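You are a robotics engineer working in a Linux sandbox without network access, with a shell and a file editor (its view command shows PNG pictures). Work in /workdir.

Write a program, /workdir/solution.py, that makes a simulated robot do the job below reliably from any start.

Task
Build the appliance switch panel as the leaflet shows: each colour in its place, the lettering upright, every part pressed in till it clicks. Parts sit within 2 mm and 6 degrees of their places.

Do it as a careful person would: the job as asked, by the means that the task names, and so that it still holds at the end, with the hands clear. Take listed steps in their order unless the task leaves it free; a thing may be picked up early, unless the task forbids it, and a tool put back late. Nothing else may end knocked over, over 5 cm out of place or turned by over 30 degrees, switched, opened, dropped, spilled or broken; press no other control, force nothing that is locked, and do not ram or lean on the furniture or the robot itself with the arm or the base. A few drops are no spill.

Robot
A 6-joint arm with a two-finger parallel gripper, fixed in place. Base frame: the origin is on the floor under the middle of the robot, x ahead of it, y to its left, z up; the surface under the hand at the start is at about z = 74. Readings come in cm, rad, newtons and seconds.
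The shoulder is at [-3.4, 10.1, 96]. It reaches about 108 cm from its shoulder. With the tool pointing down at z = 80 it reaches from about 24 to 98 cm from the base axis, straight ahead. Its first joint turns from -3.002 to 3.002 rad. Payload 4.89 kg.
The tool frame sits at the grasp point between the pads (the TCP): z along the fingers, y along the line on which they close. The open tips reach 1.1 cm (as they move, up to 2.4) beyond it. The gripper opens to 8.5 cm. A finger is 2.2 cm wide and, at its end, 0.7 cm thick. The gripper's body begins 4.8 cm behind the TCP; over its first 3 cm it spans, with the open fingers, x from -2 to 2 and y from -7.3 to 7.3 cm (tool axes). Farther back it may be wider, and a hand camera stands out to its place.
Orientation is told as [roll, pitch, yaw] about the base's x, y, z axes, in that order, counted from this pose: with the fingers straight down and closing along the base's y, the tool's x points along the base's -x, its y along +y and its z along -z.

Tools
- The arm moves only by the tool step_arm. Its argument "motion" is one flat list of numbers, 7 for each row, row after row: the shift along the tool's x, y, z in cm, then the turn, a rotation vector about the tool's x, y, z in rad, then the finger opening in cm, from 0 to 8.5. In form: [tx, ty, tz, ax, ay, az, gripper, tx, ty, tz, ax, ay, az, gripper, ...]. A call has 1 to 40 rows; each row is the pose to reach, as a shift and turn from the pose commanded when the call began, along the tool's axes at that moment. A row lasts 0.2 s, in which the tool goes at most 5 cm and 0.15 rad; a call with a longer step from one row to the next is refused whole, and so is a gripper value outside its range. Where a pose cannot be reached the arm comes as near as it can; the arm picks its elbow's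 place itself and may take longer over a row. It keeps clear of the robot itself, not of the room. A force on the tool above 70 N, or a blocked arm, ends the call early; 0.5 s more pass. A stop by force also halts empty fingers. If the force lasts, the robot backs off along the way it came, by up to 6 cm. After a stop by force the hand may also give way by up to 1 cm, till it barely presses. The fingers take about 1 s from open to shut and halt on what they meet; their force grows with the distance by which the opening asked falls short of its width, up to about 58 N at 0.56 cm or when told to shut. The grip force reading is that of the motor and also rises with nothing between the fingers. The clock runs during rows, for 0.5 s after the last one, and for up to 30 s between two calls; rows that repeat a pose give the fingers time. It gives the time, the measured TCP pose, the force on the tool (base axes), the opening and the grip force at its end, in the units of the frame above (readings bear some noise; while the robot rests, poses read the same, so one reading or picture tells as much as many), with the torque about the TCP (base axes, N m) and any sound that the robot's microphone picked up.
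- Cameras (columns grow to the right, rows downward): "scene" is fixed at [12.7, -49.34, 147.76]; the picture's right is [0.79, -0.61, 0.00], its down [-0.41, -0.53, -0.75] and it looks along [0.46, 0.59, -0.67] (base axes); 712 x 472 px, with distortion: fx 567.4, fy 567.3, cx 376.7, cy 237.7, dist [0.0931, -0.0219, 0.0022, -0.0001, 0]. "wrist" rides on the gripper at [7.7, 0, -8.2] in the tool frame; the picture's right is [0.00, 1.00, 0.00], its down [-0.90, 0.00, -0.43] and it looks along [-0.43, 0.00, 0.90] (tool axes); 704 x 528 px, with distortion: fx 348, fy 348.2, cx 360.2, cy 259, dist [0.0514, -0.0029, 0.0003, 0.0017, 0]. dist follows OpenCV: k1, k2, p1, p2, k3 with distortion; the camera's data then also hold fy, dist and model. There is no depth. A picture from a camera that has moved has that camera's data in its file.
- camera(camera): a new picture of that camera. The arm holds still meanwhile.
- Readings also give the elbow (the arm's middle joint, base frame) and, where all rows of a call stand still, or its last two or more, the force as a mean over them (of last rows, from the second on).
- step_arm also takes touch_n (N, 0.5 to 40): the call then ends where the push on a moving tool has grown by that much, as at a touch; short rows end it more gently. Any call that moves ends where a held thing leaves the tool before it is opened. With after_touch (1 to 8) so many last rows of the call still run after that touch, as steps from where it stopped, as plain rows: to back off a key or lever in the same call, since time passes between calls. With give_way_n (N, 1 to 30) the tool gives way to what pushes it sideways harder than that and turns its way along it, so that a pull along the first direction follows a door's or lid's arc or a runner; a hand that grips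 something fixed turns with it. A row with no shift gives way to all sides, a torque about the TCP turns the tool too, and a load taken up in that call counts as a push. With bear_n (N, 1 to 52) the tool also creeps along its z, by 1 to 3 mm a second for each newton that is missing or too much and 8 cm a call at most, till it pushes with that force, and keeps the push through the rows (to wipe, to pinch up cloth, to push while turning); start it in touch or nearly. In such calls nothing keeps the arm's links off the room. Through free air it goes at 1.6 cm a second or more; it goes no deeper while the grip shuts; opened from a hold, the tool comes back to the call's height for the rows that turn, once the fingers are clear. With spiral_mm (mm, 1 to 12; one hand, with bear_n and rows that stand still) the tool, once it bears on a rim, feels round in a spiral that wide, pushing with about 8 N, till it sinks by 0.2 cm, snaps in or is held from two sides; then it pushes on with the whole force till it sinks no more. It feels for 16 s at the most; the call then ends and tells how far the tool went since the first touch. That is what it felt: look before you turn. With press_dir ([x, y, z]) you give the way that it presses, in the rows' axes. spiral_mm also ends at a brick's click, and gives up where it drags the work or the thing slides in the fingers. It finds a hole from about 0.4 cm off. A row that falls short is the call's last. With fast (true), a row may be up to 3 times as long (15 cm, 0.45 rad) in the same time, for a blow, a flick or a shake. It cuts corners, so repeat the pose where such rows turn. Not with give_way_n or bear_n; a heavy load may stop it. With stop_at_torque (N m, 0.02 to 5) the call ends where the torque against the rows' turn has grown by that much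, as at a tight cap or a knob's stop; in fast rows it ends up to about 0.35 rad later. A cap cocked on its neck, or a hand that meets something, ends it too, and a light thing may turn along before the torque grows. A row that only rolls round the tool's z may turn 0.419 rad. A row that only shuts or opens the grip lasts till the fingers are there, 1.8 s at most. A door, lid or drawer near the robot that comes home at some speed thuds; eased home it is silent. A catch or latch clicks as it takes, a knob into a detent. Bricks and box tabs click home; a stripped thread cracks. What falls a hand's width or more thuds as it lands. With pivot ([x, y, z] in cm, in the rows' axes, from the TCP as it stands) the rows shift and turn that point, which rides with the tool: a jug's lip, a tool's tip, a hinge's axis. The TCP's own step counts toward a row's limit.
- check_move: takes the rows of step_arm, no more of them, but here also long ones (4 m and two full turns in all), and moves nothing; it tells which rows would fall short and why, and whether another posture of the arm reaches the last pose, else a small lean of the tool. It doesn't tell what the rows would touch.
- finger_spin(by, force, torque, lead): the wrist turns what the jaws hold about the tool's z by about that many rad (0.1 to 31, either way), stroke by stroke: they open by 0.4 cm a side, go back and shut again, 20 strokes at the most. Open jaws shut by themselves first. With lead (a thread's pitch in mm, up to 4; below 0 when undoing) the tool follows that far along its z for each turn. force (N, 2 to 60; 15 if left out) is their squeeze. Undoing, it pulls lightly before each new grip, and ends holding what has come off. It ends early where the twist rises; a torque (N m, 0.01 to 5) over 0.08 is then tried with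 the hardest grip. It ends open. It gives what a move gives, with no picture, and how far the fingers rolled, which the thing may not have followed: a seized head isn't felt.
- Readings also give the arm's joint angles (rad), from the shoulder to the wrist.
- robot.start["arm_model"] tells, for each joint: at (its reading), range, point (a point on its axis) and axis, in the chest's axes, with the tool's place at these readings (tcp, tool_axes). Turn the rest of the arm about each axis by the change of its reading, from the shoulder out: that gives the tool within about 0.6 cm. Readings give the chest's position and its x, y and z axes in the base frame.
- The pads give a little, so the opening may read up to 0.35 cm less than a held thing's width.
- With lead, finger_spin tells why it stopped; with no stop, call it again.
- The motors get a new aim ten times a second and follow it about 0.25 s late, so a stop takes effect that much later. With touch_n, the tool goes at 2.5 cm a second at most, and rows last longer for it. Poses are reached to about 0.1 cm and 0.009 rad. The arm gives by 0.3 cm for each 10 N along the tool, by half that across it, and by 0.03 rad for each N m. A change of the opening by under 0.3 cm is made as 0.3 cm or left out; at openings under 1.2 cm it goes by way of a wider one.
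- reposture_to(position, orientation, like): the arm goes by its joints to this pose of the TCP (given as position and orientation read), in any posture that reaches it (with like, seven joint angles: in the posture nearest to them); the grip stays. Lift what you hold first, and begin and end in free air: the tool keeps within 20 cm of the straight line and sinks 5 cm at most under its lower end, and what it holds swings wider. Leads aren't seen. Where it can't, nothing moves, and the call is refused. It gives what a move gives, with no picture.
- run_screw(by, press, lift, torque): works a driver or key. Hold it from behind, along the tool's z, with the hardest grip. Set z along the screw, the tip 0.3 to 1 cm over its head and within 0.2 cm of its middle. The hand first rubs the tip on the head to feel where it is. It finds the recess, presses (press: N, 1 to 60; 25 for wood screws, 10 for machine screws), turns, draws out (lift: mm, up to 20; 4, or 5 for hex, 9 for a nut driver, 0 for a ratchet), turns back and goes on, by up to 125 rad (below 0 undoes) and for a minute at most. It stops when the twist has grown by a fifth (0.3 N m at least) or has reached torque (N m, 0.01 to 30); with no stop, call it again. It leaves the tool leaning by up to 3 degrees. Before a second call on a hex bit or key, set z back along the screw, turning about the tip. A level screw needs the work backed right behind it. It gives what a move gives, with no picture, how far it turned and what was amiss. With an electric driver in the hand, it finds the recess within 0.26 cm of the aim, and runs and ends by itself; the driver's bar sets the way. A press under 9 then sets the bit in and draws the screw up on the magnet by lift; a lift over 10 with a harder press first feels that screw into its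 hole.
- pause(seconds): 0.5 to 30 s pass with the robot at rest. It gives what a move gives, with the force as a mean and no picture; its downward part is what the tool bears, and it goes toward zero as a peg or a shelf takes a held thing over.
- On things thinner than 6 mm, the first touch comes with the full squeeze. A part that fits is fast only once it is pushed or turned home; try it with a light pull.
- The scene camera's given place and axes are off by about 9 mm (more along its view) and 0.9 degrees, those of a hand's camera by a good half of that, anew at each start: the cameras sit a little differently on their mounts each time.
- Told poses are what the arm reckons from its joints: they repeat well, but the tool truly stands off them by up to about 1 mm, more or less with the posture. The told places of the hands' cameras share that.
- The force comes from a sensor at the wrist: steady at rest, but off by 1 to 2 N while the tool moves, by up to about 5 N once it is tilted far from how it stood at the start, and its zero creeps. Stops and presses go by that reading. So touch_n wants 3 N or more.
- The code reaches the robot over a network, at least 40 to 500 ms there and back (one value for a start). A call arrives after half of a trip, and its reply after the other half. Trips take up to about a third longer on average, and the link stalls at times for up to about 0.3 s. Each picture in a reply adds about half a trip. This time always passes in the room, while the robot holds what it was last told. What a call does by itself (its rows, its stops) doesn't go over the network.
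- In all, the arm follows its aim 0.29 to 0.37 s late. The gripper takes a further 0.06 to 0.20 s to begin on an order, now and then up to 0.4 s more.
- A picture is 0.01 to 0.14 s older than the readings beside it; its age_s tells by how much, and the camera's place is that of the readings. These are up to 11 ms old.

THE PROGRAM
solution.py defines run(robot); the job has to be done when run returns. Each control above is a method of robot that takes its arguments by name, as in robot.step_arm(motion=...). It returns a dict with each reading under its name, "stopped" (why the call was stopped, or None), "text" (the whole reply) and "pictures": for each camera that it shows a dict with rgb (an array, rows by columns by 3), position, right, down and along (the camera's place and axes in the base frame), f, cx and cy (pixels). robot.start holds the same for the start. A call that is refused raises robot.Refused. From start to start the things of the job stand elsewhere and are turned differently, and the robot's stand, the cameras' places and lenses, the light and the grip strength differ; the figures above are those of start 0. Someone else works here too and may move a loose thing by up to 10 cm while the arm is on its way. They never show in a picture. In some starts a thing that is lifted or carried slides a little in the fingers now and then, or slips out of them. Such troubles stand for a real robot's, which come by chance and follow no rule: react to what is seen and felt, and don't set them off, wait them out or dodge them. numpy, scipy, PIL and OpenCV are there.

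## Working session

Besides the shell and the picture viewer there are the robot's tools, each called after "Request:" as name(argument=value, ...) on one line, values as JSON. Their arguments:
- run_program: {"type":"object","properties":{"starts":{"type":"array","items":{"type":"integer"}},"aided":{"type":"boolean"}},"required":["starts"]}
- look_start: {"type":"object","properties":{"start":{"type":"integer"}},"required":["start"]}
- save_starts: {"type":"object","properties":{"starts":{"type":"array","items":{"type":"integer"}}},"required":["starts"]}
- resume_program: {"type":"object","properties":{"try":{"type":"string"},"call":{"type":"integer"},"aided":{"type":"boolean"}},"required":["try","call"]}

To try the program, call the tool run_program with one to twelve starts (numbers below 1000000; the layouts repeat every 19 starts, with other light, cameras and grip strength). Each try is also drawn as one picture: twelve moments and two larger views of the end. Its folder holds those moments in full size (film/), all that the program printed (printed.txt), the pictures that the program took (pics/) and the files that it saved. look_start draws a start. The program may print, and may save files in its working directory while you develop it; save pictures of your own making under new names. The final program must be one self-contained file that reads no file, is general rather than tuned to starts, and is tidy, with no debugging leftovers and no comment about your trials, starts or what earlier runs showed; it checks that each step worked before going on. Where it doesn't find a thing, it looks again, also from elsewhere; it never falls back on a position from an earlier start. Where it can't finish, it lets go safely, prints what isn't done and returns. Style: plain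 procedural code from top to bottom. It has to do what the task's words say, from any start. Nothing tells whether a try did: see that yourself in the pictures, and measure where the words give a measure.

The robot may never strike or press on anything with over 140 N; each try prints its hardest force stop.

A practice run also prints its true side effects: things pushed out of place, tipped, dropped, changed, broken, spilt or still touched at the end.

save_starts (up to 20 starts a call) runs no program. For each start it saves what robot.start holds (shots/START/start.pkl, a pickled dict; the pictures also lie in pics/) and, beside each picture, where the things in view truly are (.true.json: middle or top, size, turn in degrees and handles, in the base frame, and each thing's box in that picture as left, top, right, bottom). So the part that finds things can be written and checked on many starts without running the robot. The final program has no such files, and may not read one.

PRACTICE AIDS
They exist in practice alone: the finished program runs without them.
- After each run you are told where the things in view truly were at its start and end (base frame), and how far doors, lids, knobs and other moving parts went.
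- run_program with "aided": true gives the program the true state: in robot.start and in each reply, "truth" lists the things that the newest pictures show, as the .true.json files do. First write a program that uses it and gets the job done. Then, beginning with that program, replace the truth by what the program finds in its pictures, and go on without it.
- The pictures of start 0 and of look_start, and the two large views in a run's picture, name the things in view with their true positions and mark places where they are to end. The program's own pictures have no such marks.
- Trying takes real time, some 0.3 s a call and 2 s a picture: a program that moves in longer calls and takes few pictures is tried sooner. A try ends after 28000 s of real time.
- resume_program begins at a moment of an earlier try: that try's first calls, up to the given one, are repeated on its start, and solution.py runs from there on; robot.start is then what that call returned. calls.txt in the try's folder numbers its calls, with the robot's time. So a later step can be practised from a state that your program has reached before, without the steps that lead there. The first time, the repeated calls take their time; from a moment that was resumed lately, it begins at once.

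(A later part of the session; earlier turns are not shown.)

Request:
run_program(starts=[0])

```text
start 0: the program ran to its end; ended at 161 s after 82 calls; force stops 0; side effects: none; picture: runs/004_start0/film.png
truly, at the start (base frame, cm): cable grommet middle [59.4, 26.5, 75.0], turned 12.0 degrees; cable grommet middle [63.6, -7.5, 75.0], turned -97.0 degrees; earth terminal block middle [73.7, 34.8, 74.7], turned 65.0 degrees; neutral terminal block middle [54.6, 29.3, 74.7], turned 67.0 degrees; grid frame middle [61.5, 41.0, 75.6], turned -90.0 degrees; oven switch module middle [74.8, 9.4, 75.2], turned 7.0 degrees; hob switch module middle [50.1, 8.5, 75.2], turned 103.0 degrees; fridge switch module middle [50.4, 0.9, 75.2], turned 41.0 degrees; dishwasher switch module middle [57.6, -11.1, 75.2], turned 162.0 degrees; dimmer module middle [46.9, -17.4, 75.2], turned -86.0 degrees; fan module middle [77.2, 2.1, 75.2], turned -50.0 degrees; microwave switch module middle [51.1, 20.9, 75.2], turned -41.0 degrees; fuse module middle [51.9, -23.9, 75.2], turned -97.0 degrees; cover plate middle [78.5, -12.0, 75.6], turned -90.0 degrees; fuse carrier middle [41.6, 16.6, 74.9], turned -98.0 degrees; control knob middle [76.4, 58.1, 74.7], turned -164.0 degrees
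truly, at the end (base frame, cm): cable grommet middle [59.4, 26.5, 75.0], turned 12.0 degrees; cable grommet middle [63.6, -7.5, 75.0], turned -97.0 degrees; earth terminal block middle [73.7, 34.8, 74.7], turned 65.0 degrees; neutral terminal block middle [54.6, 29.3, 74.7], turned 67.0 degrees; grid frame middle [61.5, 41.0, 75.6], turned -90.0 degrees; oven switch module middle [74.8, 9.4, 75.2], turned 7.0 degrees; hob switch module middle [50.1, 8.5, 75.2], turned 103.0 degrees; fridge switch module middle [50.4, 0.9, 75.2], turned 41.0 degrees; dishwasher switch module middle [57.6, -11.1, 75.2], turned 162.0 degrees; dimmer module middle [46.9, -17.4, 75.2], turned -86.0 degrees; fan module middle [77.2, 2.1, 75.2], turned -50.0 degrees; microwave switch module middle [51.1, 20.9, 75.2], turned -41.0 degrees; fuse module middle [51.9, -23.9, 75.2], turned -97.0 degrees; cover plate middle [78.5, -12.0, 75.6], turned -90.0 degrees; fuse carrier middle [41.6, 16.6, 74.9], turned -98.0 degrees; control knob middle [76.4, 58.1, 74.7], turned -164.0 degrees
.01, 95.98]
chest axes: [[1.0, 0.0, 0.0], [0.0, 1.0, 0.0], [0.0, 0.0, 1.0]]
stopped in row 8: the force on the tool changed by as much as was asked; the commanded pose now lies on the row's line, as far along as the tool got
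time: 149.8
position: [41.88, 32.03, 76.42]
orientation: [0.0, 0.0, 0.0]
wrist_force: [0.4, 0.1, 0.2]
mean force: [0.05, 0.09, 0.21]
torque: [-0.05, 0.06, 0.02]
width: 0.0
gripper_force: 42.2
joint angles: [0.445, 0.415, 0.0, 2.22, 2.635, 1.571, 0.445]
elbow: [21.22, 7.99, 134.9]
chest position: [0.02, 0.01, 95.98]
chest axes: [[1.0, 0.0, 0.0], [0.0, 1.0, 0.0], [0.0, 0.0, 1.0]]
time: 153.5
position: [42.07, 32.02, 76.37]
orientation: [0.0, 0.0, 0.0]
wrist_force: [-0.4, 0.7, 0.9]
torque: [-0.11, -0.05, 0.0]
width: 3.0
gripper_force: 0.1
joint angles: [0.443, 0.419, 0.0, 2.217, 2.635, 1.571, 0.443]
elbow: [21.28, 8.01, 134.81]
joints allow a turn about the tool's z of: [2.618, -3.491]
chest position: [0.02, 0.01, 95.98]
chest axes: [[1.0, 0.0, 0.0], [0.0, 1.0, 0.0], [0.0, 0.0, 1.0]]
stopped in row 9: the force on the tool changed by as much as was asked; the commanded pose now lies on the row's line, as far along as the tool got
time: 154.6
position: [42.07, 32.02, 76.38]
orientation: [0.0, 0.0, 0.0]
wrist_force: [-0.2, 0.3, 0.3]
mean force: [-0.34, 0.25, 0.31]
torque: [-0.05, -0.01, 0.01]
width: 3.0
gripper_force: 0.0
joint angles: [0.443, 0.419, 0.0, 2.217, 2.635, 1.571, 0.443]
elbow: [21.28, 8.01, 134.81]
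chest position: [0.02, 0.01, 95.98]
chest axes: [[1.0, 0.0, 0.0], [0.0, 1.0, 0.0], [0.0, 0.0, 1.0]]
time: 159.9
position: [42.0, 31.89, 75.11]
orientation: [0.0, 0.0, 0.0]
wrist_force: [-0.5, 0.4, 0.7]
torque: [-0.06, -0.03, -0.01]
width: 8.47
gripper_force: 0.0
joint angles: [0.443, 0.449, 0.0, 2.224, 2.674, 1.571, 0.443]
elbow: [22.42, 8.5, 134.29]
joints allow a turn about the tool's z of: [2.618, -3.491]
chest position: [0.02, 0.01, 95.98]
chest axes: [[1.0, 0.0, 0.0], [0.0, 1.0, 0.0], [0.0, 0.0, 1.0]]
stopped in row 14: the force on the tool changed by as much as was asked; the commanded pose now lies on the row's line, as far along as the tool got
time: 161.0
position: [42.0, 31.89, 75.11]
orientation: [0.0, -0.002, 0.0]
wrist_force: [-0.4, 0.4, 0.5]
mean force: [-0.15, 0.31, 0.53]
torque: [-0.06, -0.05, 0.01]
width: 8.47
gripper_force: 0.4
joint angles: [0.443, 0.449, 0.0, 2.224, 2.674, 1.571, 0.443]
elbow: [22.42, 8.5, 134.29]
chest position: [0.02, 0.01, 95.98]
chest axes: [[1.0, 0.0, 0.0], [0.0, 1.0, 0.0], [0.0, 0.0, 1.0]]
```

```bash
cd /workdir; grep -c OFF runs/004_start0/printed.txt; cat > dev/mont.py <<'EOF'
import sys,pickle,cv2,numpy as np
def mont(ims,cols,out='/tmp/m.png'):
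    ims=list(ims)
    while len(ims)%cols: ims.append(ims[0]*0)
    cv2.imwrite(out,np.vstack([np.hstack(ims[k:k+cols]) for k in range(0,len(ims),cols)]))
def load(f):
    return pickle.load(open(f,'rb'))['pictures']['wrist']
def crop(f,cx,cy,w,h,s,gamma=1):
    im=load(f)['rgb'][...,::-1][cy-h//2:cy+h//2,cx-w//2:cx+w//2]
    im=(255*(im/255.)**gamma).astype('u1')
    return cv2.resize(im[::-1,::-1],None,fx=s,fy=s,interpolation=cv2.INTER_CUBIC)
EOF
python -c "
import sys; sys.path.insert(0,'dev')
from mont import *
R='runs/004_start0/'
mont([crop(R+n+'.pkl',360,245,280,240,2,0.7) for n in ['dim16','dim17','dim18','dim19','hob20','hob21']],3)
mont([crop(R+n+'.pkl',360,245,280,240,2,0.7) for n in ['hob22','carr24','carr25','grom26','grom27','grom28']],3,'/tmp/m2.png')
"
```

```text
0
```

View /tmp/m.png

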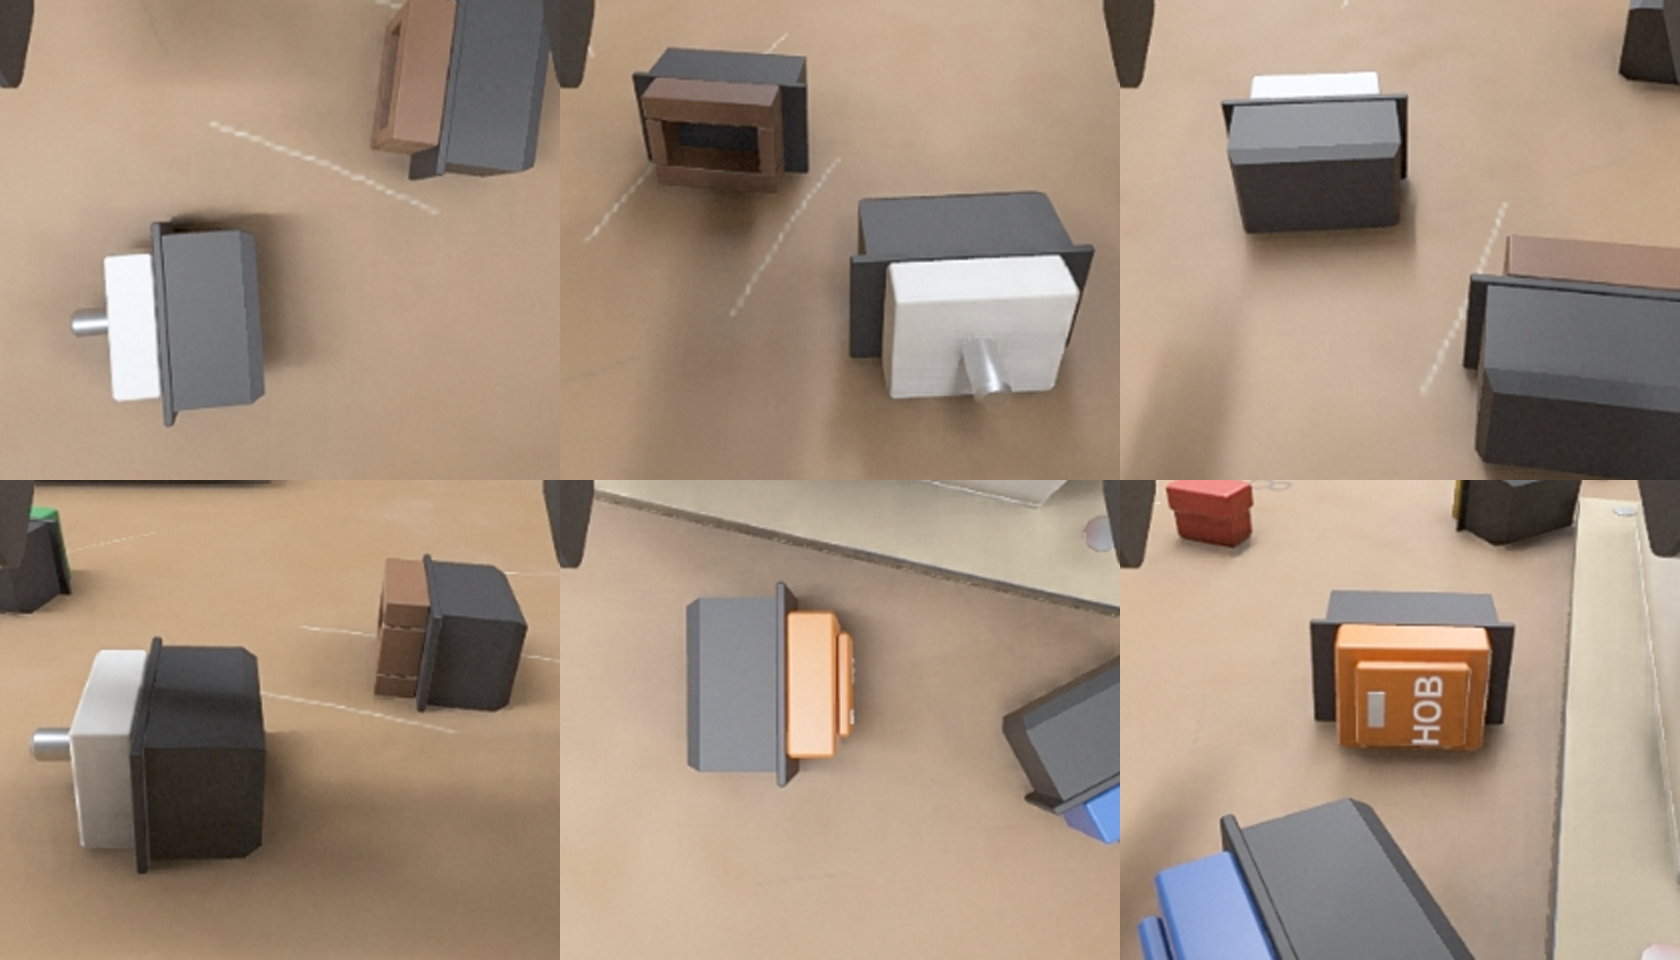

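View /tmp/m2.png

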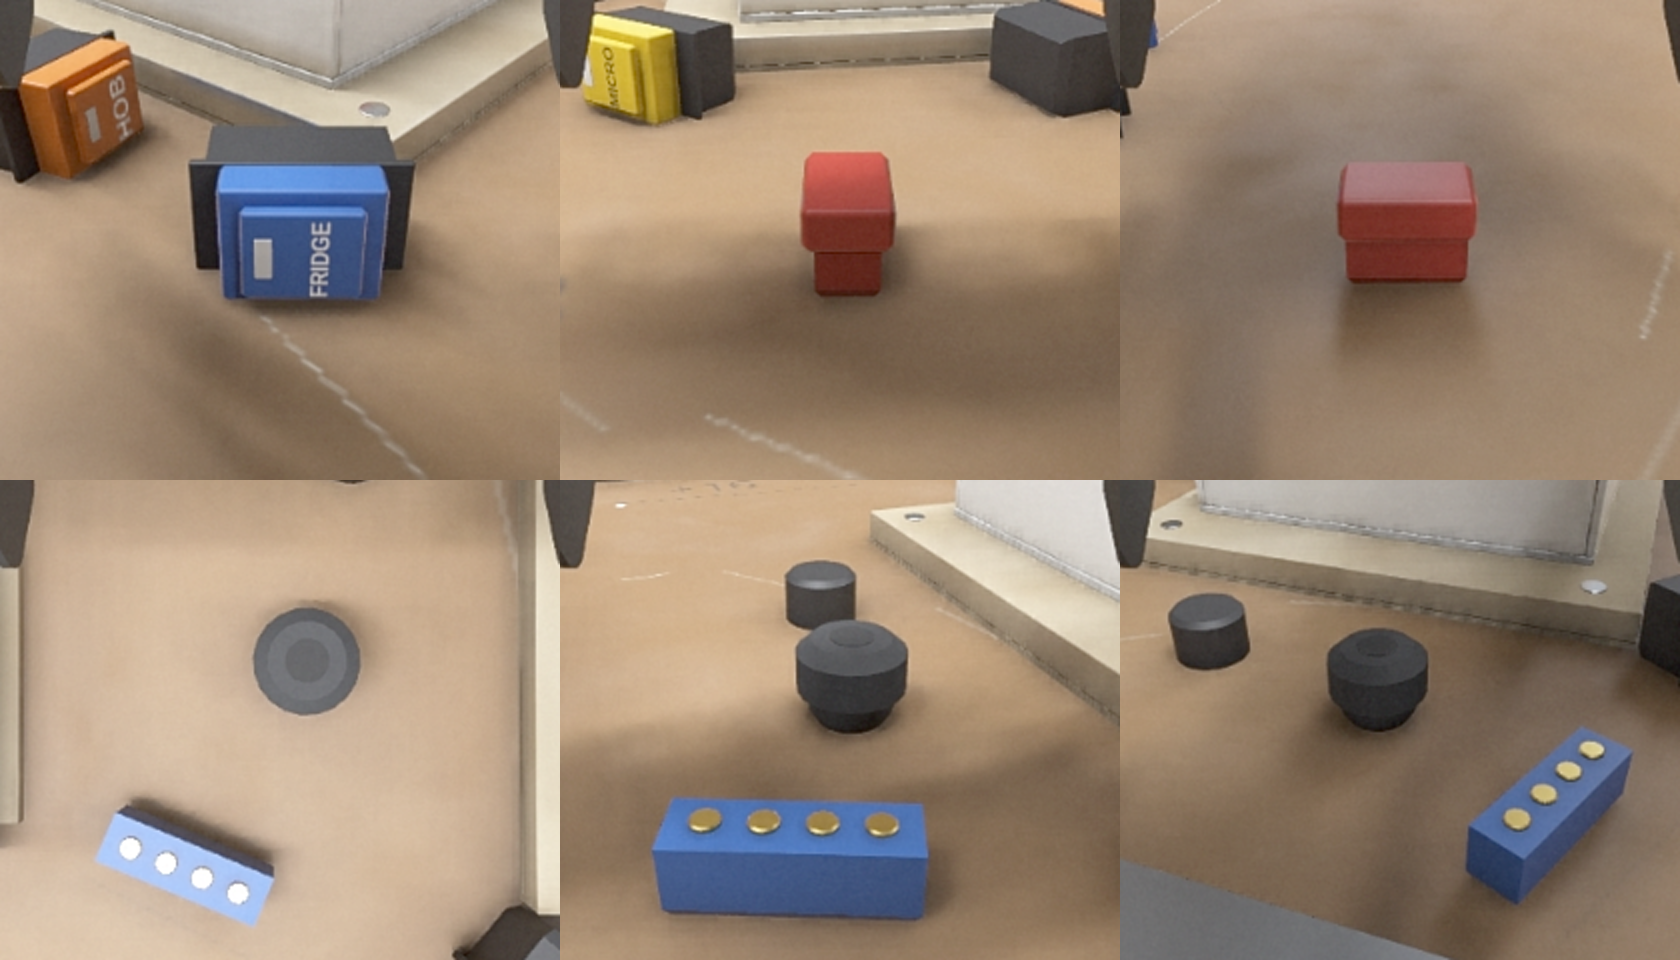

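```bash
cd /workdir; python -c "
import sys; sys.path.insert(0,'dev')
from mont import *
R='runs/004_start0/'
mont([crop(R+n+'.pkl',360,250,400,330,2,1.3) for n in ['box07','box02','frame10','cover14']],2)
mont([crop(R+n+'.pkl',352,264,704,528,0.75,0.6) for n in ['grip29','grip30','grip31','grip32','grip33','grip35']],3,'/tmp/m2.png')
"
```

```text
(no output)
```

View /tmp/m.png

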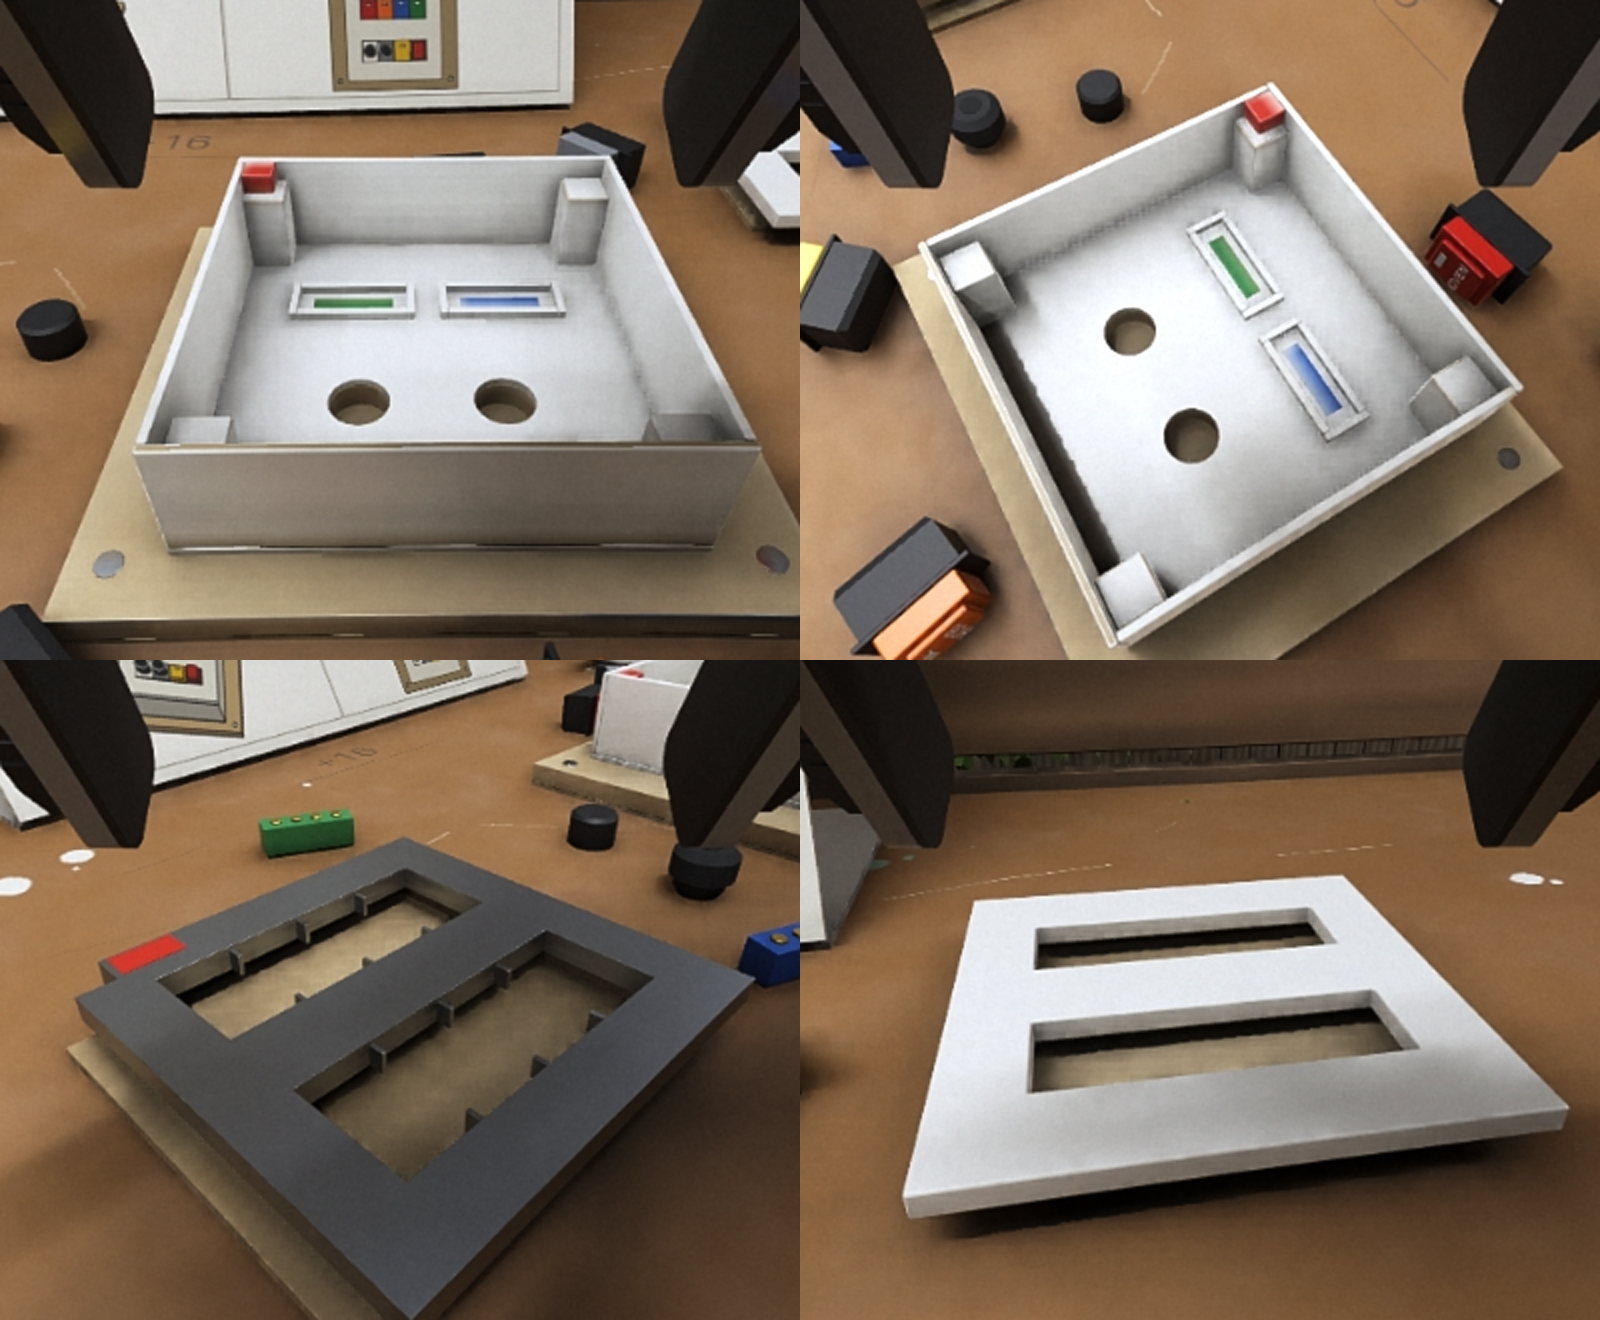

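View /tmp/m2.png

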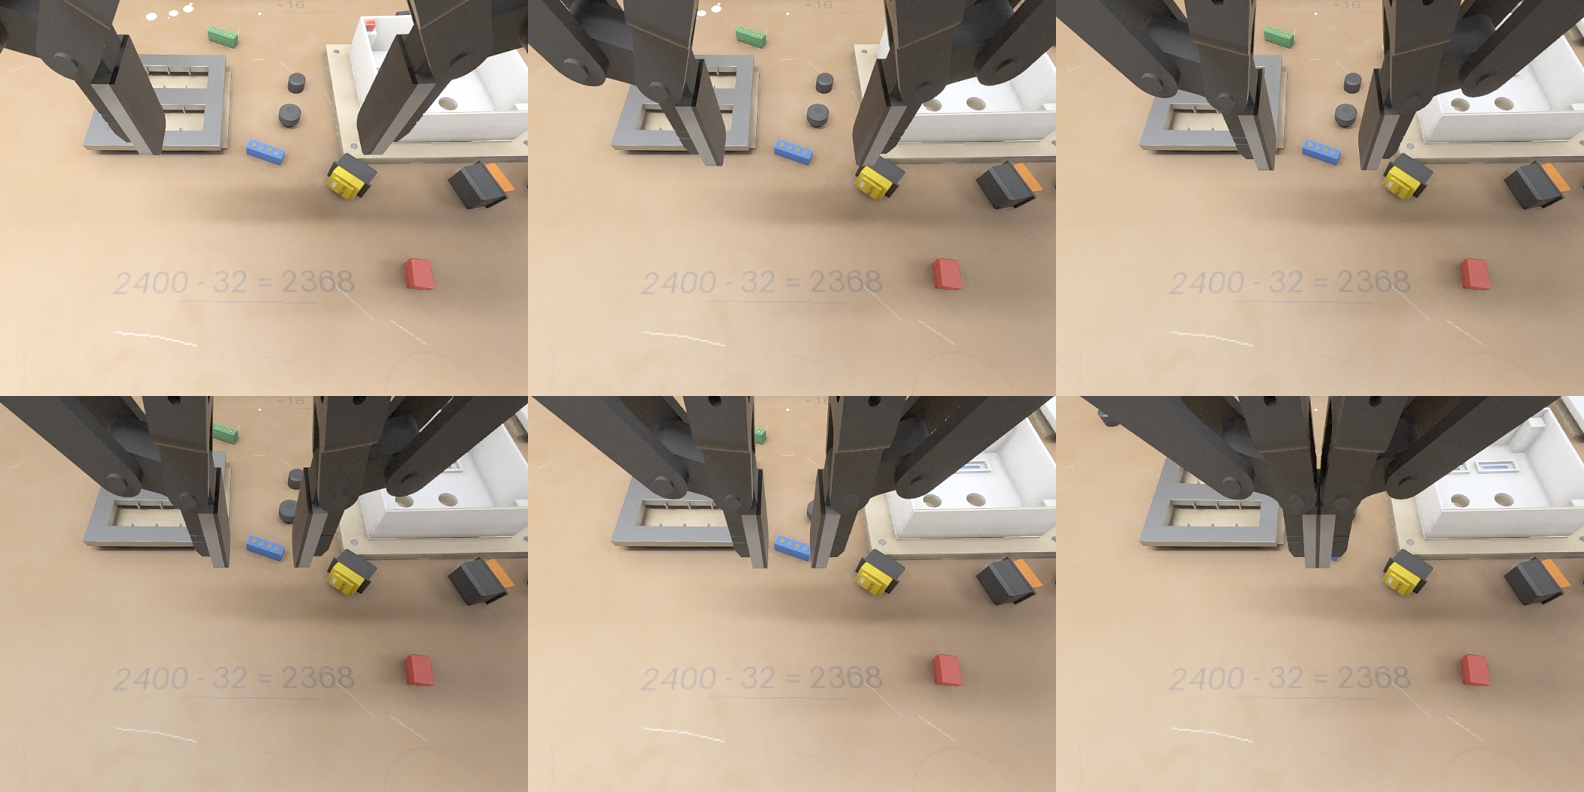

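```bash
cd /workdir; cat > dev/vis.py <<'EOF'
import numpy as np, cv2
from scipy.spatial.transform import Rotation
def rot(v): return cv2.Rodrigues(np.array(v,float))[0]
def rvec(R): return Rotation.from_matrix(R).as_rotvec()
def pose(p=(0,0,0),R=np.eye(3)):
    T=np.eye(4); T[:3,:3]=R; T[:3,3]=p; return T
def inv(T): return pose(-T[:3,:3].T@T[:3,3],T[:3,:3].T)
def apply(T,P): return P@T[:3,:3].T+T[:3,3]
def unit(v): return v/np.maximum(np.linalg.norm(v,axis=-1,keepdims=True),1e-12)
def twist(v): return pose(v[:3],rot(v[3:6]))

def solid(label,levels,at=(0,0)):
    """Convex solid; a level is (z, half_x, half_y) or (z, radius)."""
    rings=[]
    for z,*h in levels:
        if len(h)==2: ring=np.array([[1,1],[-1,1],[-1,-1],[1,-1]])*h
        else:
            a=np.arange(24)*np.pi/12; ring=h[0]*np.c_[np.cos(a),np.sin(a)]
        rings.append(np.c_[ring+at,np.full(len(ring),z)])
    V=np.array(rings,float); W=np.roll(V,-1,1); m,n=V.shape[:2]
    side=unit(np.cross((W-V)[:-1],V[1:]-V[:-1]))
    up=np.tile([0,0,1.],(1,n,1)); band=np.concatenate([-up,side,up])
    edges=np.concatenate([np.stack([V,W,band[:-1],band[1:]],2).reshape(-1,4,3),
        np.stack([V[:-1],V[1:],side,np.roll(side,1,1)],2).reshape(-1,4,3)])
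    planes=np.vstack([np.c_[side.reshape(-1,3),(side*V[:-1]).sum(-1).ravel()],[0,0,-1,-V[0,0,2]],[0,0,1,V[-1,0,2]]])
    return dict(label=label,corners=V.reshape(-1,3),edges=edges,planes=planes)
def block(label,x0,x1,y0,y1,z0,z1):
    h=(abs(x1-x0)/2,abs(y1-y0)/2)
    return solid(label,[(z0,*h),(z1,*h)],((x0+x1)/2,(y0+y1)/2))
def inside(s,P,margin=0): return (P@s['planes'][:,:3].T-s['planes'][:,3]<margin).all(1)
def shape(solids,gap,marks=(),keep=None):
    rows=[]
    for s in solids:
        for a,b,n1,n2 in s['edges']:
            n=max(1,int(np.linalg.norm(b-a)/gap))
            rows+=[(a+(b-a)*(i+.5)/n,unit(b-a),n1,n2) for i in range(n)]
    E=np.array(rows); ok=np.ones(len(E),bool)
    P,n1,n2=E[:,0],E[:,2],E[:,3]
    label=np.concatenate([[s['label']]*sum(max(1,int(np.linalg.norm(e[1]-e[0])/gap)) for e in s['edges']) for s in solids])
    for s in solids:
        for u in (n1-n2,n2-n1):
            ok&=~(inside(s,P+0.03*unit(u),-1e-3)&(label==s['label']))
    return dict(solids=solids,samples=E[ok])
def hidden(solids,P,eye):
    out=np.zeros(len(P),bool); D=eye-P
    for s in solids:
        N,c=s['planes'][:,:3],s['planes'][:,3]
        gap=c-0.015-P@N.T; rate=D@N.T; rate[np.abs(rate)<1e-9]=1e-9
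        t=gap/rate
        out|=np.where(rate<0,t,0).max(1).clip(0)<np.where(rate>0,t,1).min(1).clip(None,1)
    return out
def project(cam,X):
    z=np.maximum(X[...,2],0.5); x,y=X[...,0]/z,X[...,1]/z
    k1,k2,p1,p2,k3=cam['dist']; r=np.minimum(x*x+y*y,4); s=1+r*(k1+r*(k2+r*k3))
    return np.stack([cam['cx']+cam['f']*(x*s+2*p1*x*y+p2*(r+2*x*x)),cam['cy']+cam['fy']*(y*s+p1*(r+2*y*y)+2*p2*x*y)],-1)
def told(cam): return pose(cam['position'],np.c_[cam['right'],cam['down'],cam['along']])
def sample(img,uv):
    s=uv.shape[:-1]; m=uv.reshape(s[0],-1,2).astype(np.float32)
    return cv2.remap(img,m,None,cv2.INTER_LINEAR,borderMode=cv2.BORDER_REPLICATE).reshape(*s,*img.shape[2:])
def visible(cam,sh,M):
    """M: object -> camera. Returns points, normals in the picture."""
    E=sh['samples']; eye=inv(M)[:3,3]; v=unit(eye-E[:,0])
    a,b=(E[:,2]*v).sum(1),(E[:,3]*v).sum(1)
    ok=(a*b<0)|((a>0)&(b>0)&((E[:,2]*E[:,3]).sum(1)<0.85))
    E=E[ok]; E=E[~hidden(sh['solids'],E[:,0],eye)]
    uv=project(cam,apply(M,E[:,0])); t=unit(project(cam,apply(M,E[:,0]+0.01*E[:,1]))-uv)
    h,w=cam['rgb'].shape[:2]
    ok=(uv>6).all(1)&(uv<[w-7,h-7]).all(1)
    ok[ok]=cam['free'][uv[ok,1].astype(int),uv[ok,0].astype(int)]>0
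    return E[ok,0],uv[ok],np.c_[-t[ok,1],t[ok,0]]
def find_edges(cam,uv,n,reach):
    s=np.arange(-reach*2-1.5,reach*2+1.6,0.5); t=np.c_[n[:,1],-n[:,0]]
    line=uv[:,None]+s[None,:,None]*n[:,None]
    prof=sum(sample(cam['img'],line+k*t[:,None]) for k in(-1,0,1))/3
    g=np.linalg.norm(prof[:,2:]-prof[:,:-2],axis=2); s=s[1:-1]
    a,b,c=g[:,:-2],g[:,1:-1],g[:,2:]; s=s[1:-1]
    score=np.where((b>=a)&(b>c),np.sqrt(b)*np.exp(-0.5*(s/reach)**2),0)
    k=score.argmax(1); i=np.arange(len(k)); a,b,c=a[i,k],b[i,k],c[i,k]
    off=s[k]+0.25*(a-c)/np.minimum(a-2*b+c,-1e-6)
    return off,np.where(score[i,k]>0,np.clip((b-2)/12,0,1),0)
def prepare(cam):
    cam['img']=cv2.GaussianBlur(cam['rgb'].astype(np.float32),(0,0),0.7)
    return cam
EOF
cat > dev/geo.py <<'EOF'
import sys,pickle,glob; sys.path.insert(0,'dev')
from vis import *
from mont import *
from scipy.optimize import least_squares
RUN='runs/004_start0/'
def L(n):
    c=prepare(load(RUN+n+'.pkl')); m=np.full(c['rgb'].shape[:2],255,np.uint8)
    cv2.fillPoly(m,[np.array([[0,400],[100,400],[170,315],[235,315],[235,385],[165,528],[0,528]]),np.array([[704,400],[600,400],[535,315],[478,315],[478,385],[545,528],[704,528]])],0)
    c['free']=m; return c
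def plate(h,wx0,wx1,wy,t,notch=0):
    b=[block('p',-wx0,wx0,-wy,wy,-t,0),block('p',-h,-wx1,-wy,wy,-t,0),block('p',wx1,h,-wy,wy,-t,0),block('p',-h,h,-h,-wy,-t,0)]
    if notch: b+=[block('p',-h,h-notch,wy,h,-t,0),block('p',h-notch,h,wy,h-notch,-t,0)]
    else: b+=[block('p',-h,h,wy,h,-t,0)]
    return b
def overlay(c,items,s=2,box=None):
    im=cv2.resize(c['rgb'][...,::-1],None,fx=s,fy=s,interpolation=cv2.INTER_CUBIC); A=[]
    for sh,M in items:
        P,uv,n=visible(c,sh,M); A.append(uv)
        for u in uv: cv2.circle(im,tuple((((u+.5)*s-.5)*16).astype(int)),16,(255,0,255),-1,cv2.LINE_AA,4)
    if box:
        A=np.vstack(A); m=((A.min(0)+A.max(0))/2*s).astype(float)
        im=cv2.getRectSubPix(im,box,tuple(m))
    return im[::-1,::-1]
def fit(par,free,build,obs,stages=(6,4,2.5,1.5,1.5,1,1),gap=0.4):
    """par dict; build(par)->{name:(solids,T)}; obs list of (cam,name)"""
    def cams(p,c):
        c=dict(c); c['f']=c['f']*(1+p['df']); c['fy']=c['fy']*(1+p['df']); c['cx']+=p['dcx']; c['cy']+=p['dcy']
        return c,told(c)@twist([p[k] for k in('hx','hy','hz','ha','hb','hc')])
    def edges(solids): return np.concatenate([s['edges'] for s in solids])
    for reach in stages:
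        B=build(par); SH={k:shape(v[0],gap) for k,v in B.items()}; D=[]
        for c,k in obs:
            cc,C=cams(par,c); P,uv,n=visible(cc,SH[k],inv(C)@B[k][1]); off,w=find_edges(cc,uv,n,reach)
            E=edges(B[k][0]); a,b=E[:,0],E[:,1]
            t=(((P[:,None]-a)*(b-a)).sum(2)/((b-a)**2).sum(1)).clip(0,1); e=np.linalg.norm(a+t[...,None]*(b-a)-P[:,None],axis=2).argmin(1)
            D.append((c,k,e,t[np.arange(len(e)),e][:,None],uv+off[:,None]*n,n,w))
        def res(x):
            p=dict(par); p.update(zip(free,x)); B=build(p); EE={k:edges(v[0]) for k,v in B.items()}; R=[]
            for c,k,e,t,uv,n,w in D:
                cc,C=cams(p,c); E=EE[k][e]; P=E[:,0]*(1-t)+E[:,1]*t
                R.append(((project(cc,apply(inv(C)@B[k][1],P))-uv)*n).sum(1)*w)
            return np.concatenate(R+[(x-x0)*0.3])
        x0=np.array([par[k] for k in free],float)
        r=least_squares(res,x0,loss='cauchy',f_scale=reach/3,max_nfev=8,x_scale='jac'); par.update(zip(free,r.x))
    print('median res',np.median(np.abs(r.fun[r.fun!=0])).round(3),{k:round(float(par[k]),4 if k[0] in 'hd' else 3) for k in free})
    B=build(par)
    return [(cams(par,c)[0],[(shape(B[k][0],gap),inv(cams(par,c)[1])@B[k][1])]) for c,k in obs]
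HE=['hx','hy','hz','ha','hb','hc']
EOF
cat > dev/g1.py <<'EOF'
from geo import *
par=dict.fromkeys(HE+['df','dcx','dcy'],0.)
par.update(fh=6.95,fw0=1.25,fw1=4.95,fwy=5.0,ft=.8,fn=1.25,fz=76,ch=7.5,cw0=1.55,cw1=4.65,cwy=5.05,ct=.75,cz=75.95)
def build(p): return dict(f=(plate(p['fh'],p['fw0'],p['fw1'],p['fwy'],p['ft'],p['fn']),pose([61.5,41,p['fz']])),c=(plate(p['ch'],p['cw0'],p['cw1'],p['cwy'],p['ct']),pose([78.5,-12,p['cz']])))
obs=[(L(f'frame{i:02d}'),'f') for i in range(8,12)]+[(L(f'cover{i:02d}'),'c') for i in range(12,16)]
fit(par,HE,build,obs,(8,8,6,4))
fit(par,[k for k in par if k[0]!='d'],build,obs,(3,2,1.5,1))
pickle.dump(par,open('dev/he.pkl','wb'))
o=fit(par,list(par),build,obs,(1.5,1))
mont([overlay(c,i,1.5,(560,480)) for c,i in o][1:7],3)
EOF
python dev/g1.py
```

```text
median res 1.066 {'hx': 0.2556, 'hy': 0.5778, 'hz': 0.2868, 'ha': 0.0057, 'hb': -0.0104, 'hc': 0.0025}
median res 0.252 {'hx': 0.2079, 'hy': 0.4334, 'hz': -0.6558, 'ha': -0.0008, 'hb': -0.0054, 'hc': 0.0036, 'fh': 7.324, 'fw0': 1.42, 'fw1': 5.26, 'fwy': 5.311, 'ft': 0.816, 'fn': 1.472, 'fz': 76.015, 'ch': 7.822, 'cw0': 1.592, 'cw1': 4.879, 'cwy': 5.202, 'ct': 0.661, 'cz': 75.879}
median res 0.252 {'hx': 0.2023, 'hy': 0.4248, 'hz': -0.6007, 'ha': -0.0002, 'hb': -0.006, 'hc': 0.0036, 'df': -0.0028, 'dcx': -0.3506, 'dcy': -0.3559, 'fh': 7.325, 'fw0': 1.423, 'fw1': 5.261, 'fwy': 5.312, 'ft': 0.816, 'fn': 1.474, 'fz': 76.021, 'ch': 7.825, 'cw0': 1.592, 'cw1': 4.881, 'cwy': 5.203, 'ct': 0.66, 'cz': 75.881}
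```

View /tmp/m.png

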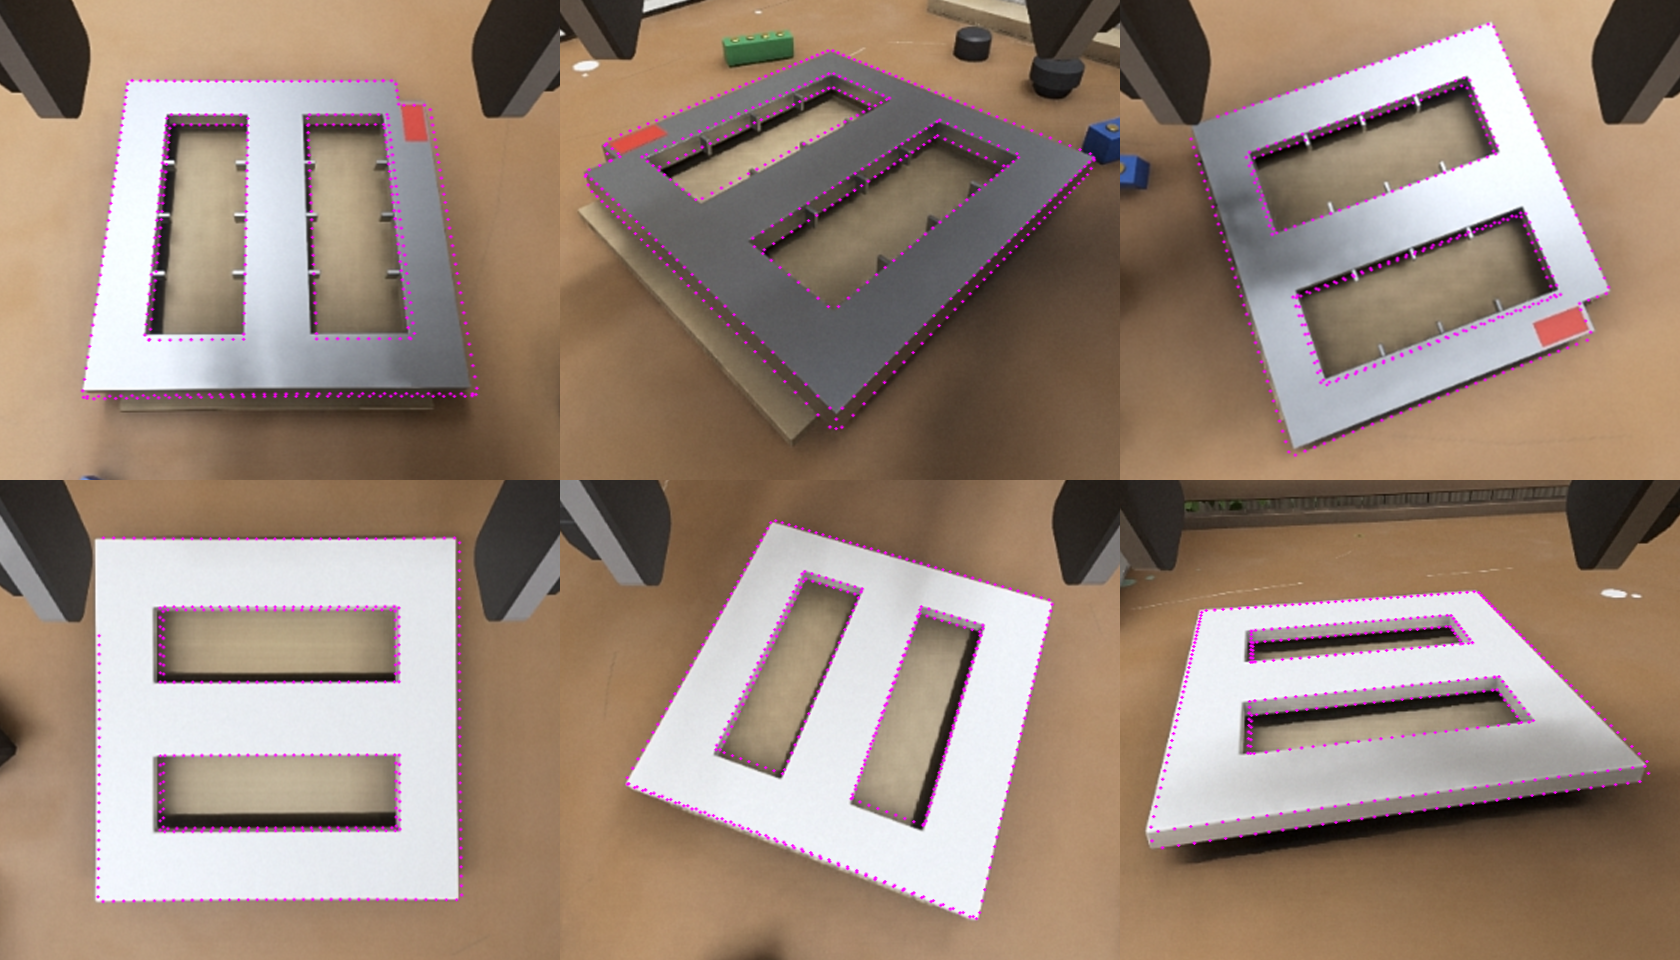

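```bash
cd /workdir; cat >> dev/vis.py <<'EOF'
def best_shift(cam,uv,n,span):
    img=cam['img']; gx=cv2.Sobel(img,cv2.CV_32F,1,0)/8; gy=cv2.Sobel(img,cv2.CV_32F,0,1)/8
    s=np.arange(-span,span+1); D=np.stack(np.meshgrid(s,s),-1).reshape(-1,2)
    at=uv[:,None]+D
    g=np.linalg.norm(sample(gx,at)*n[:,None,:1]+sample(gy,at)*n[:,None,1:],axis=2)
    score=np.sqrt(np.minimum(g,40)).mean(0)
    return D[score.argmax()],score.max()
EOF
cat > dev/g1.py <<'EOF'
from geo import *
par=dict.fromkeys(HE+['df','dcx','dcy'],0.)
par.update(fh=6.95,fw0=1.3,fw1=5.0,fwy=5.0,ft=.8,fn=1.25,fz=76,ch=7.5,cw0=1.55,cw1=4.65,cwy=5.05,ct=.75,cz=75.95)
def build(p): return dict(f=(plate(p['fh'],p['fw0'],p['fw1'],p['fwy'],p['ft'],p['fn']),pose([61.5,41,p['fz']])),c=(plate(p['ch'],p['cw0'],p['cw1'],p['cwy'],p['ct']),pose([78.5,-12,p['cz']])))
obs=[(L(f'frame{i:02d}'),'f') for i in range(8,12)]+[(L(f'cover{i:02d}'),'c') for i in range(12,16)]
B=build(par)
for c,k in obs:
    sh=shape(B[k][0],.4); best=[]
    for dz in np.arange(-1.5,1.6,.25):
        M=inv(told(c)@pose([0,0,dz]))@B[k][1]; P,uv,n=visible(c,sh,M); D,s=best_shift(c,uv,n,20); best.append((s,dz,*D,M[2,3]))
    print(np.round(max(best),2))
s,dz,dx,dy,z=max(best)
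par.update(hx=-dx*z/348,hy=-dy*z/348,hz=dz)
fit(par,HE,build,obs,(4,4,3,2))
fit(par,[k for k in par if k[0]!='d'],build,obs,(3,2,1.5,1))
pickle.dump(par,open('dev/he.pkl','wb'))
o=fit(par,list(par),build,obs,(1.5,1))
mont([overlay(c,i,1.5,(560,480)) for c,i in o][1:7],3)
EOF
python dev/g1.py
```

```text
[  5.13   0.25   0.   -10.    19.76]
[ 5.43  0.25  1.   -5.   21.82]
[ 3.76  0.5  -2.   -8.   19.56]
[ 5.83  0.25 -2.   -5.   21.78]
[ 5.99  0.25  1.   -7.   21.82]
[ 5.9   0.5  -1.   -8.   23.59]
[ 5.03  0.5   0.   -7.   21.62]
[ 5.99  0.25  0.   -5.   21.85]
median res 0.829 {'hx': 0.234, 'hy': 0.4576, 'hz': 0.3497, 'ha': -0.0002, 'hb': -0.0086, 'hc': 0.0024}
median res 0.245 {'hx': 0.2067, 'hy': 0.4342, 'hz': -0.6397, 'ha': -0.0008, 'hb': -0.0053, 'hc': 0.0036, 'fh': 7.319, 'fw0': 1.42, 'fw1': 5.256, 'fwy': 5.307, 'ft': 0.814, 'fn': 1.477, 'fz': 76.016, 'ch': 7.817, 'cw0': 1.591, 'cw1': 4.876, 'cwy': 5.198, 'ct': 0.661, 'cz': 75.88}
median res 0.251 {'hx': 0.2018, 'hy': 0.4253, 'hz': -0.5921, 'ha': -0.0001, 'hb': -0.0062, 'hc': 0.0036, 'df': -0.0029, 'dcx': -0.4182, 'dcy': -0.3741, 'fh': 7.323, 'fw0': 1.423, 'fw1': 5.26, 'fwy': 5.31, 'ft': 0.815, 'fn': 1.475, 'fz': 76.021, 'ch': 7.823, 'cw0': 1.592, 'cw1': 4.879, 'cwy': 5.201, 'ct': 0.661, 'cz': 75.882}
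```

```bash
cd /workdir; cat > dev/g1.py <<'EOF'
from geo import *
par=dict.fromkeys(HE+['df','dcx','dcy'],0.)
par.update(fh=6.95,fw0=1.35,fw1=5.0,fwy=5.05,ft=.8,fn=1.4,fz=76,ch=7.5,cw0=1.53,cw1=4.68,cwy=5.0,ct=.7,cz=75.95,fx=61.5,fy=41,cx=78.5,cy=-12,hx=0.2,hy=0.45,hz=.3,hb=-0.008)
def build(p): return dict(f=(plate(p['fh'],p['fw0'],p['fw1'],p['fwy'],p['ft'],p['fn']),pose([p['fx'],p['fy'],p['fz']])),c=(plate(p['ch'],p['cw0'],p['cw1'],p['cwy'],p['ct']),pose([p['cx'],p['cy'],p['cz']])))
obs=[(L(f'frame{i:02d}'),'f') for i in range(8,12)]+[(L(f'cover{i:02d}'),'c') for i in range(12,16)]
for ob in obs:
    p=dict(par); k=ob[1]
    fit(p,HE,build,[ob],(6,4,3)); fit(p,HE+[k+'w0',k+'w1',k+'wy'],build,[ob],(3,2,1))
fit(par,HE+['fx','fy','cx','cy'],build,obs,(4,4,3,2))
o=fit(par,[k for k in par if k[0]!='d' and k not in('fh','ch')],build,obs,(3,2,1.5,1))
pickle.dump(par,open('dev/he.pkl','wb'))
mont([overlay(c,i,1.5,(560,480)) for c,i in o][0:6],3)
o=fit(par,[k for k in par if k not in('fh','ch')],build,obs,(1.5,1))
EOF
python dev/g1.py
```

```text
median res 0.537 {'hx': 0.0296, 'hy': 0.4611, 'hz': 0.204, 'ha': -0.0026, 'hb': -0.0016, 'hc': 0.0039}
median res 0.144 {'hx': 0.0299, 'hy': 0.4612, 'hz': 0.2027, 'ha': -0.0026, 'hb': -0.0016, 'hc': 0.0039, 'fw0': 1.275, 'fw1': 4.981, 'fwy': 5.042}
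median res 0.518 {'hx': 0.0985, 'hy': 0.3643, 'hz': 0.0837, 'ha': 0.0014, 'hb': -0.0064, 'hc': 0.0039}
median res 0.132 {'hx': 0.086, 'hy': 0.4165, 'hz': 0.1395, 'ha': 0.0032, 'hb': -0.0056, 'hc': 0.0037, 'fw0': 1.262, 'fw1': 4.961, 'fwy': 5.025}
median res 0.333 {'hx': 0.1369, 'hy': 0.4124, 'hz': 0.2829, 'ha': -0.0037, 'hb': -0.0019, 'hc': 0.0054}
median res 0.095 {'hx': 0.1505, 'hy': 0.5087, 'hz': 0.2637, 'ha': 0.0008, 'hb': -0.0023, 'hc': 0.0046, 'fw0': 1.266, 'fw1': 4.951, 'fwy': 5.013}
median res 0.412 {'hx': -0.021, 'hy': 0.2102, 'hz': 0.1406, 'ha': -0.0041, 'hb': 0.0057, 'hc': 0.0066}
median res 0.078 {'hx': 0.0815, 'hy': 0.4127, 'hz': 0.1624, 'ha': 0.0046, 'hb': 0.0013, 'hc': 0.006, 'fw0': 1.259, 'fw1': 4.964, 'fwy': 5.019}
median res 0.164 {'hx': -0.0061, 'hy': 0.4618, 'hz': 0.209, 'ha': 0.0003, 'hb': -0.0026, 'hc': 0.0053}
median res 0.124 {'hx': -0.0145, 'hy': 0.4511, 'hz': 0.1893, 'ha': -0.0001, 'hb': -0.0022, 'hc': 0.0052, 'cw0': 1.528, 'cw1': 4.696, 'cwy': 4.998}
median res 0.31 {'hx': 0.0539, 'hy': 0.6943, 'hz': 0.279, 'ha': 0.0052, 'hb': -0.0003, 'hc': 0.0058}
median res 0.218 {'hx': 0.0541, 'hy': 0.6963, 'hz': 0.275, 'ha': 0.0051, 'hb': -0.0003, 'hc': 0.0057, 'cw0': 1.524, 'cw1': 4.684, 'cwy': 5.115}
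median res 0.338 {'hx': 0.0189, 'hy': 0.5305, 'hz': 0.264, 'ha': 0.0022, 'hb': -0.0032, 'hc': 0.004}
median res 0.194 {'hx': 0.0399, 'hy': 0.5558, 'hz': 0.2625, 'ha': 0.0032, 'hb': -0.0039, 'hc': 0.0036, 'cw0': 1.54, 'cw1': 4.684, 'cwy': 5.134}
median res 0.246 {'hx': 0.1406, 'hy': 0.5093, 'hz': 0.2009, 'ha': 0.0072, 'hb': -0.0062, 'hc': 0.0044}
median res 0.142 {'hx': 0.1328, 'hy': 0.5007, 'hz': 0.1803, 'ha': 0.007, 'hb': -0.0061, 'hc': 0.0045, 'cw0': 1.523, 'cw1': 4.694, 'cwy': 5.129}
median res 0.346 {'hx': 0.151, 'hy': 0.4428, 'hz': 0.1827, 'ha': 0.0007, 'hb': -0.0032, 'hc': 0.0046, 'fx': 61.407, 'fy': 41.079, 'cx': 78.465, 'cy': -11.859}
median res 0.152 {'hx': 0.1348, 'hy': 0.4367, 'hz': 0.2177, 'ha': 0.0006, 'hb': -0.0027, 'hc': 0.0048, 'fw0': 1.261, 'fw1': 4.95, 'fwy': 5.013, 'ft': 0.775, 'fn': 1.232, 'fz': 76.001, 'cw0': 1.532, 'cw1': 4.695, 'cwy': 5.141, 'ct': 0.666, 'cz': 75.906, 'fx': 61.397, 'fy': 41.08, 'cx': 78.467, 'cy': -11.864}
median res 0.146 {'hx': 0.1336, 'hy': 0.4234, 'hz': 0.064, 'ha': 0.0005, 'hb': -0.0027, 'hc': 0.0049, 'df': 0.008, 'dcx': -0.0544, 'dcy': -0.1804, 'fw0': 1.261, 'fw1': 4.949, 'fwy': 5.012, 'ft': 0.776, 'fn': 1.233, 'fz': 75.994, 'cw0': 1.53, 'cw1': 4.691, 'cwy': 5.139, 'ct': 0.663, 'cz': 75.897, 'fx': 61.396, 'fy': 41.08, 'cx': 78.469, 'cy': -11.863}
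```

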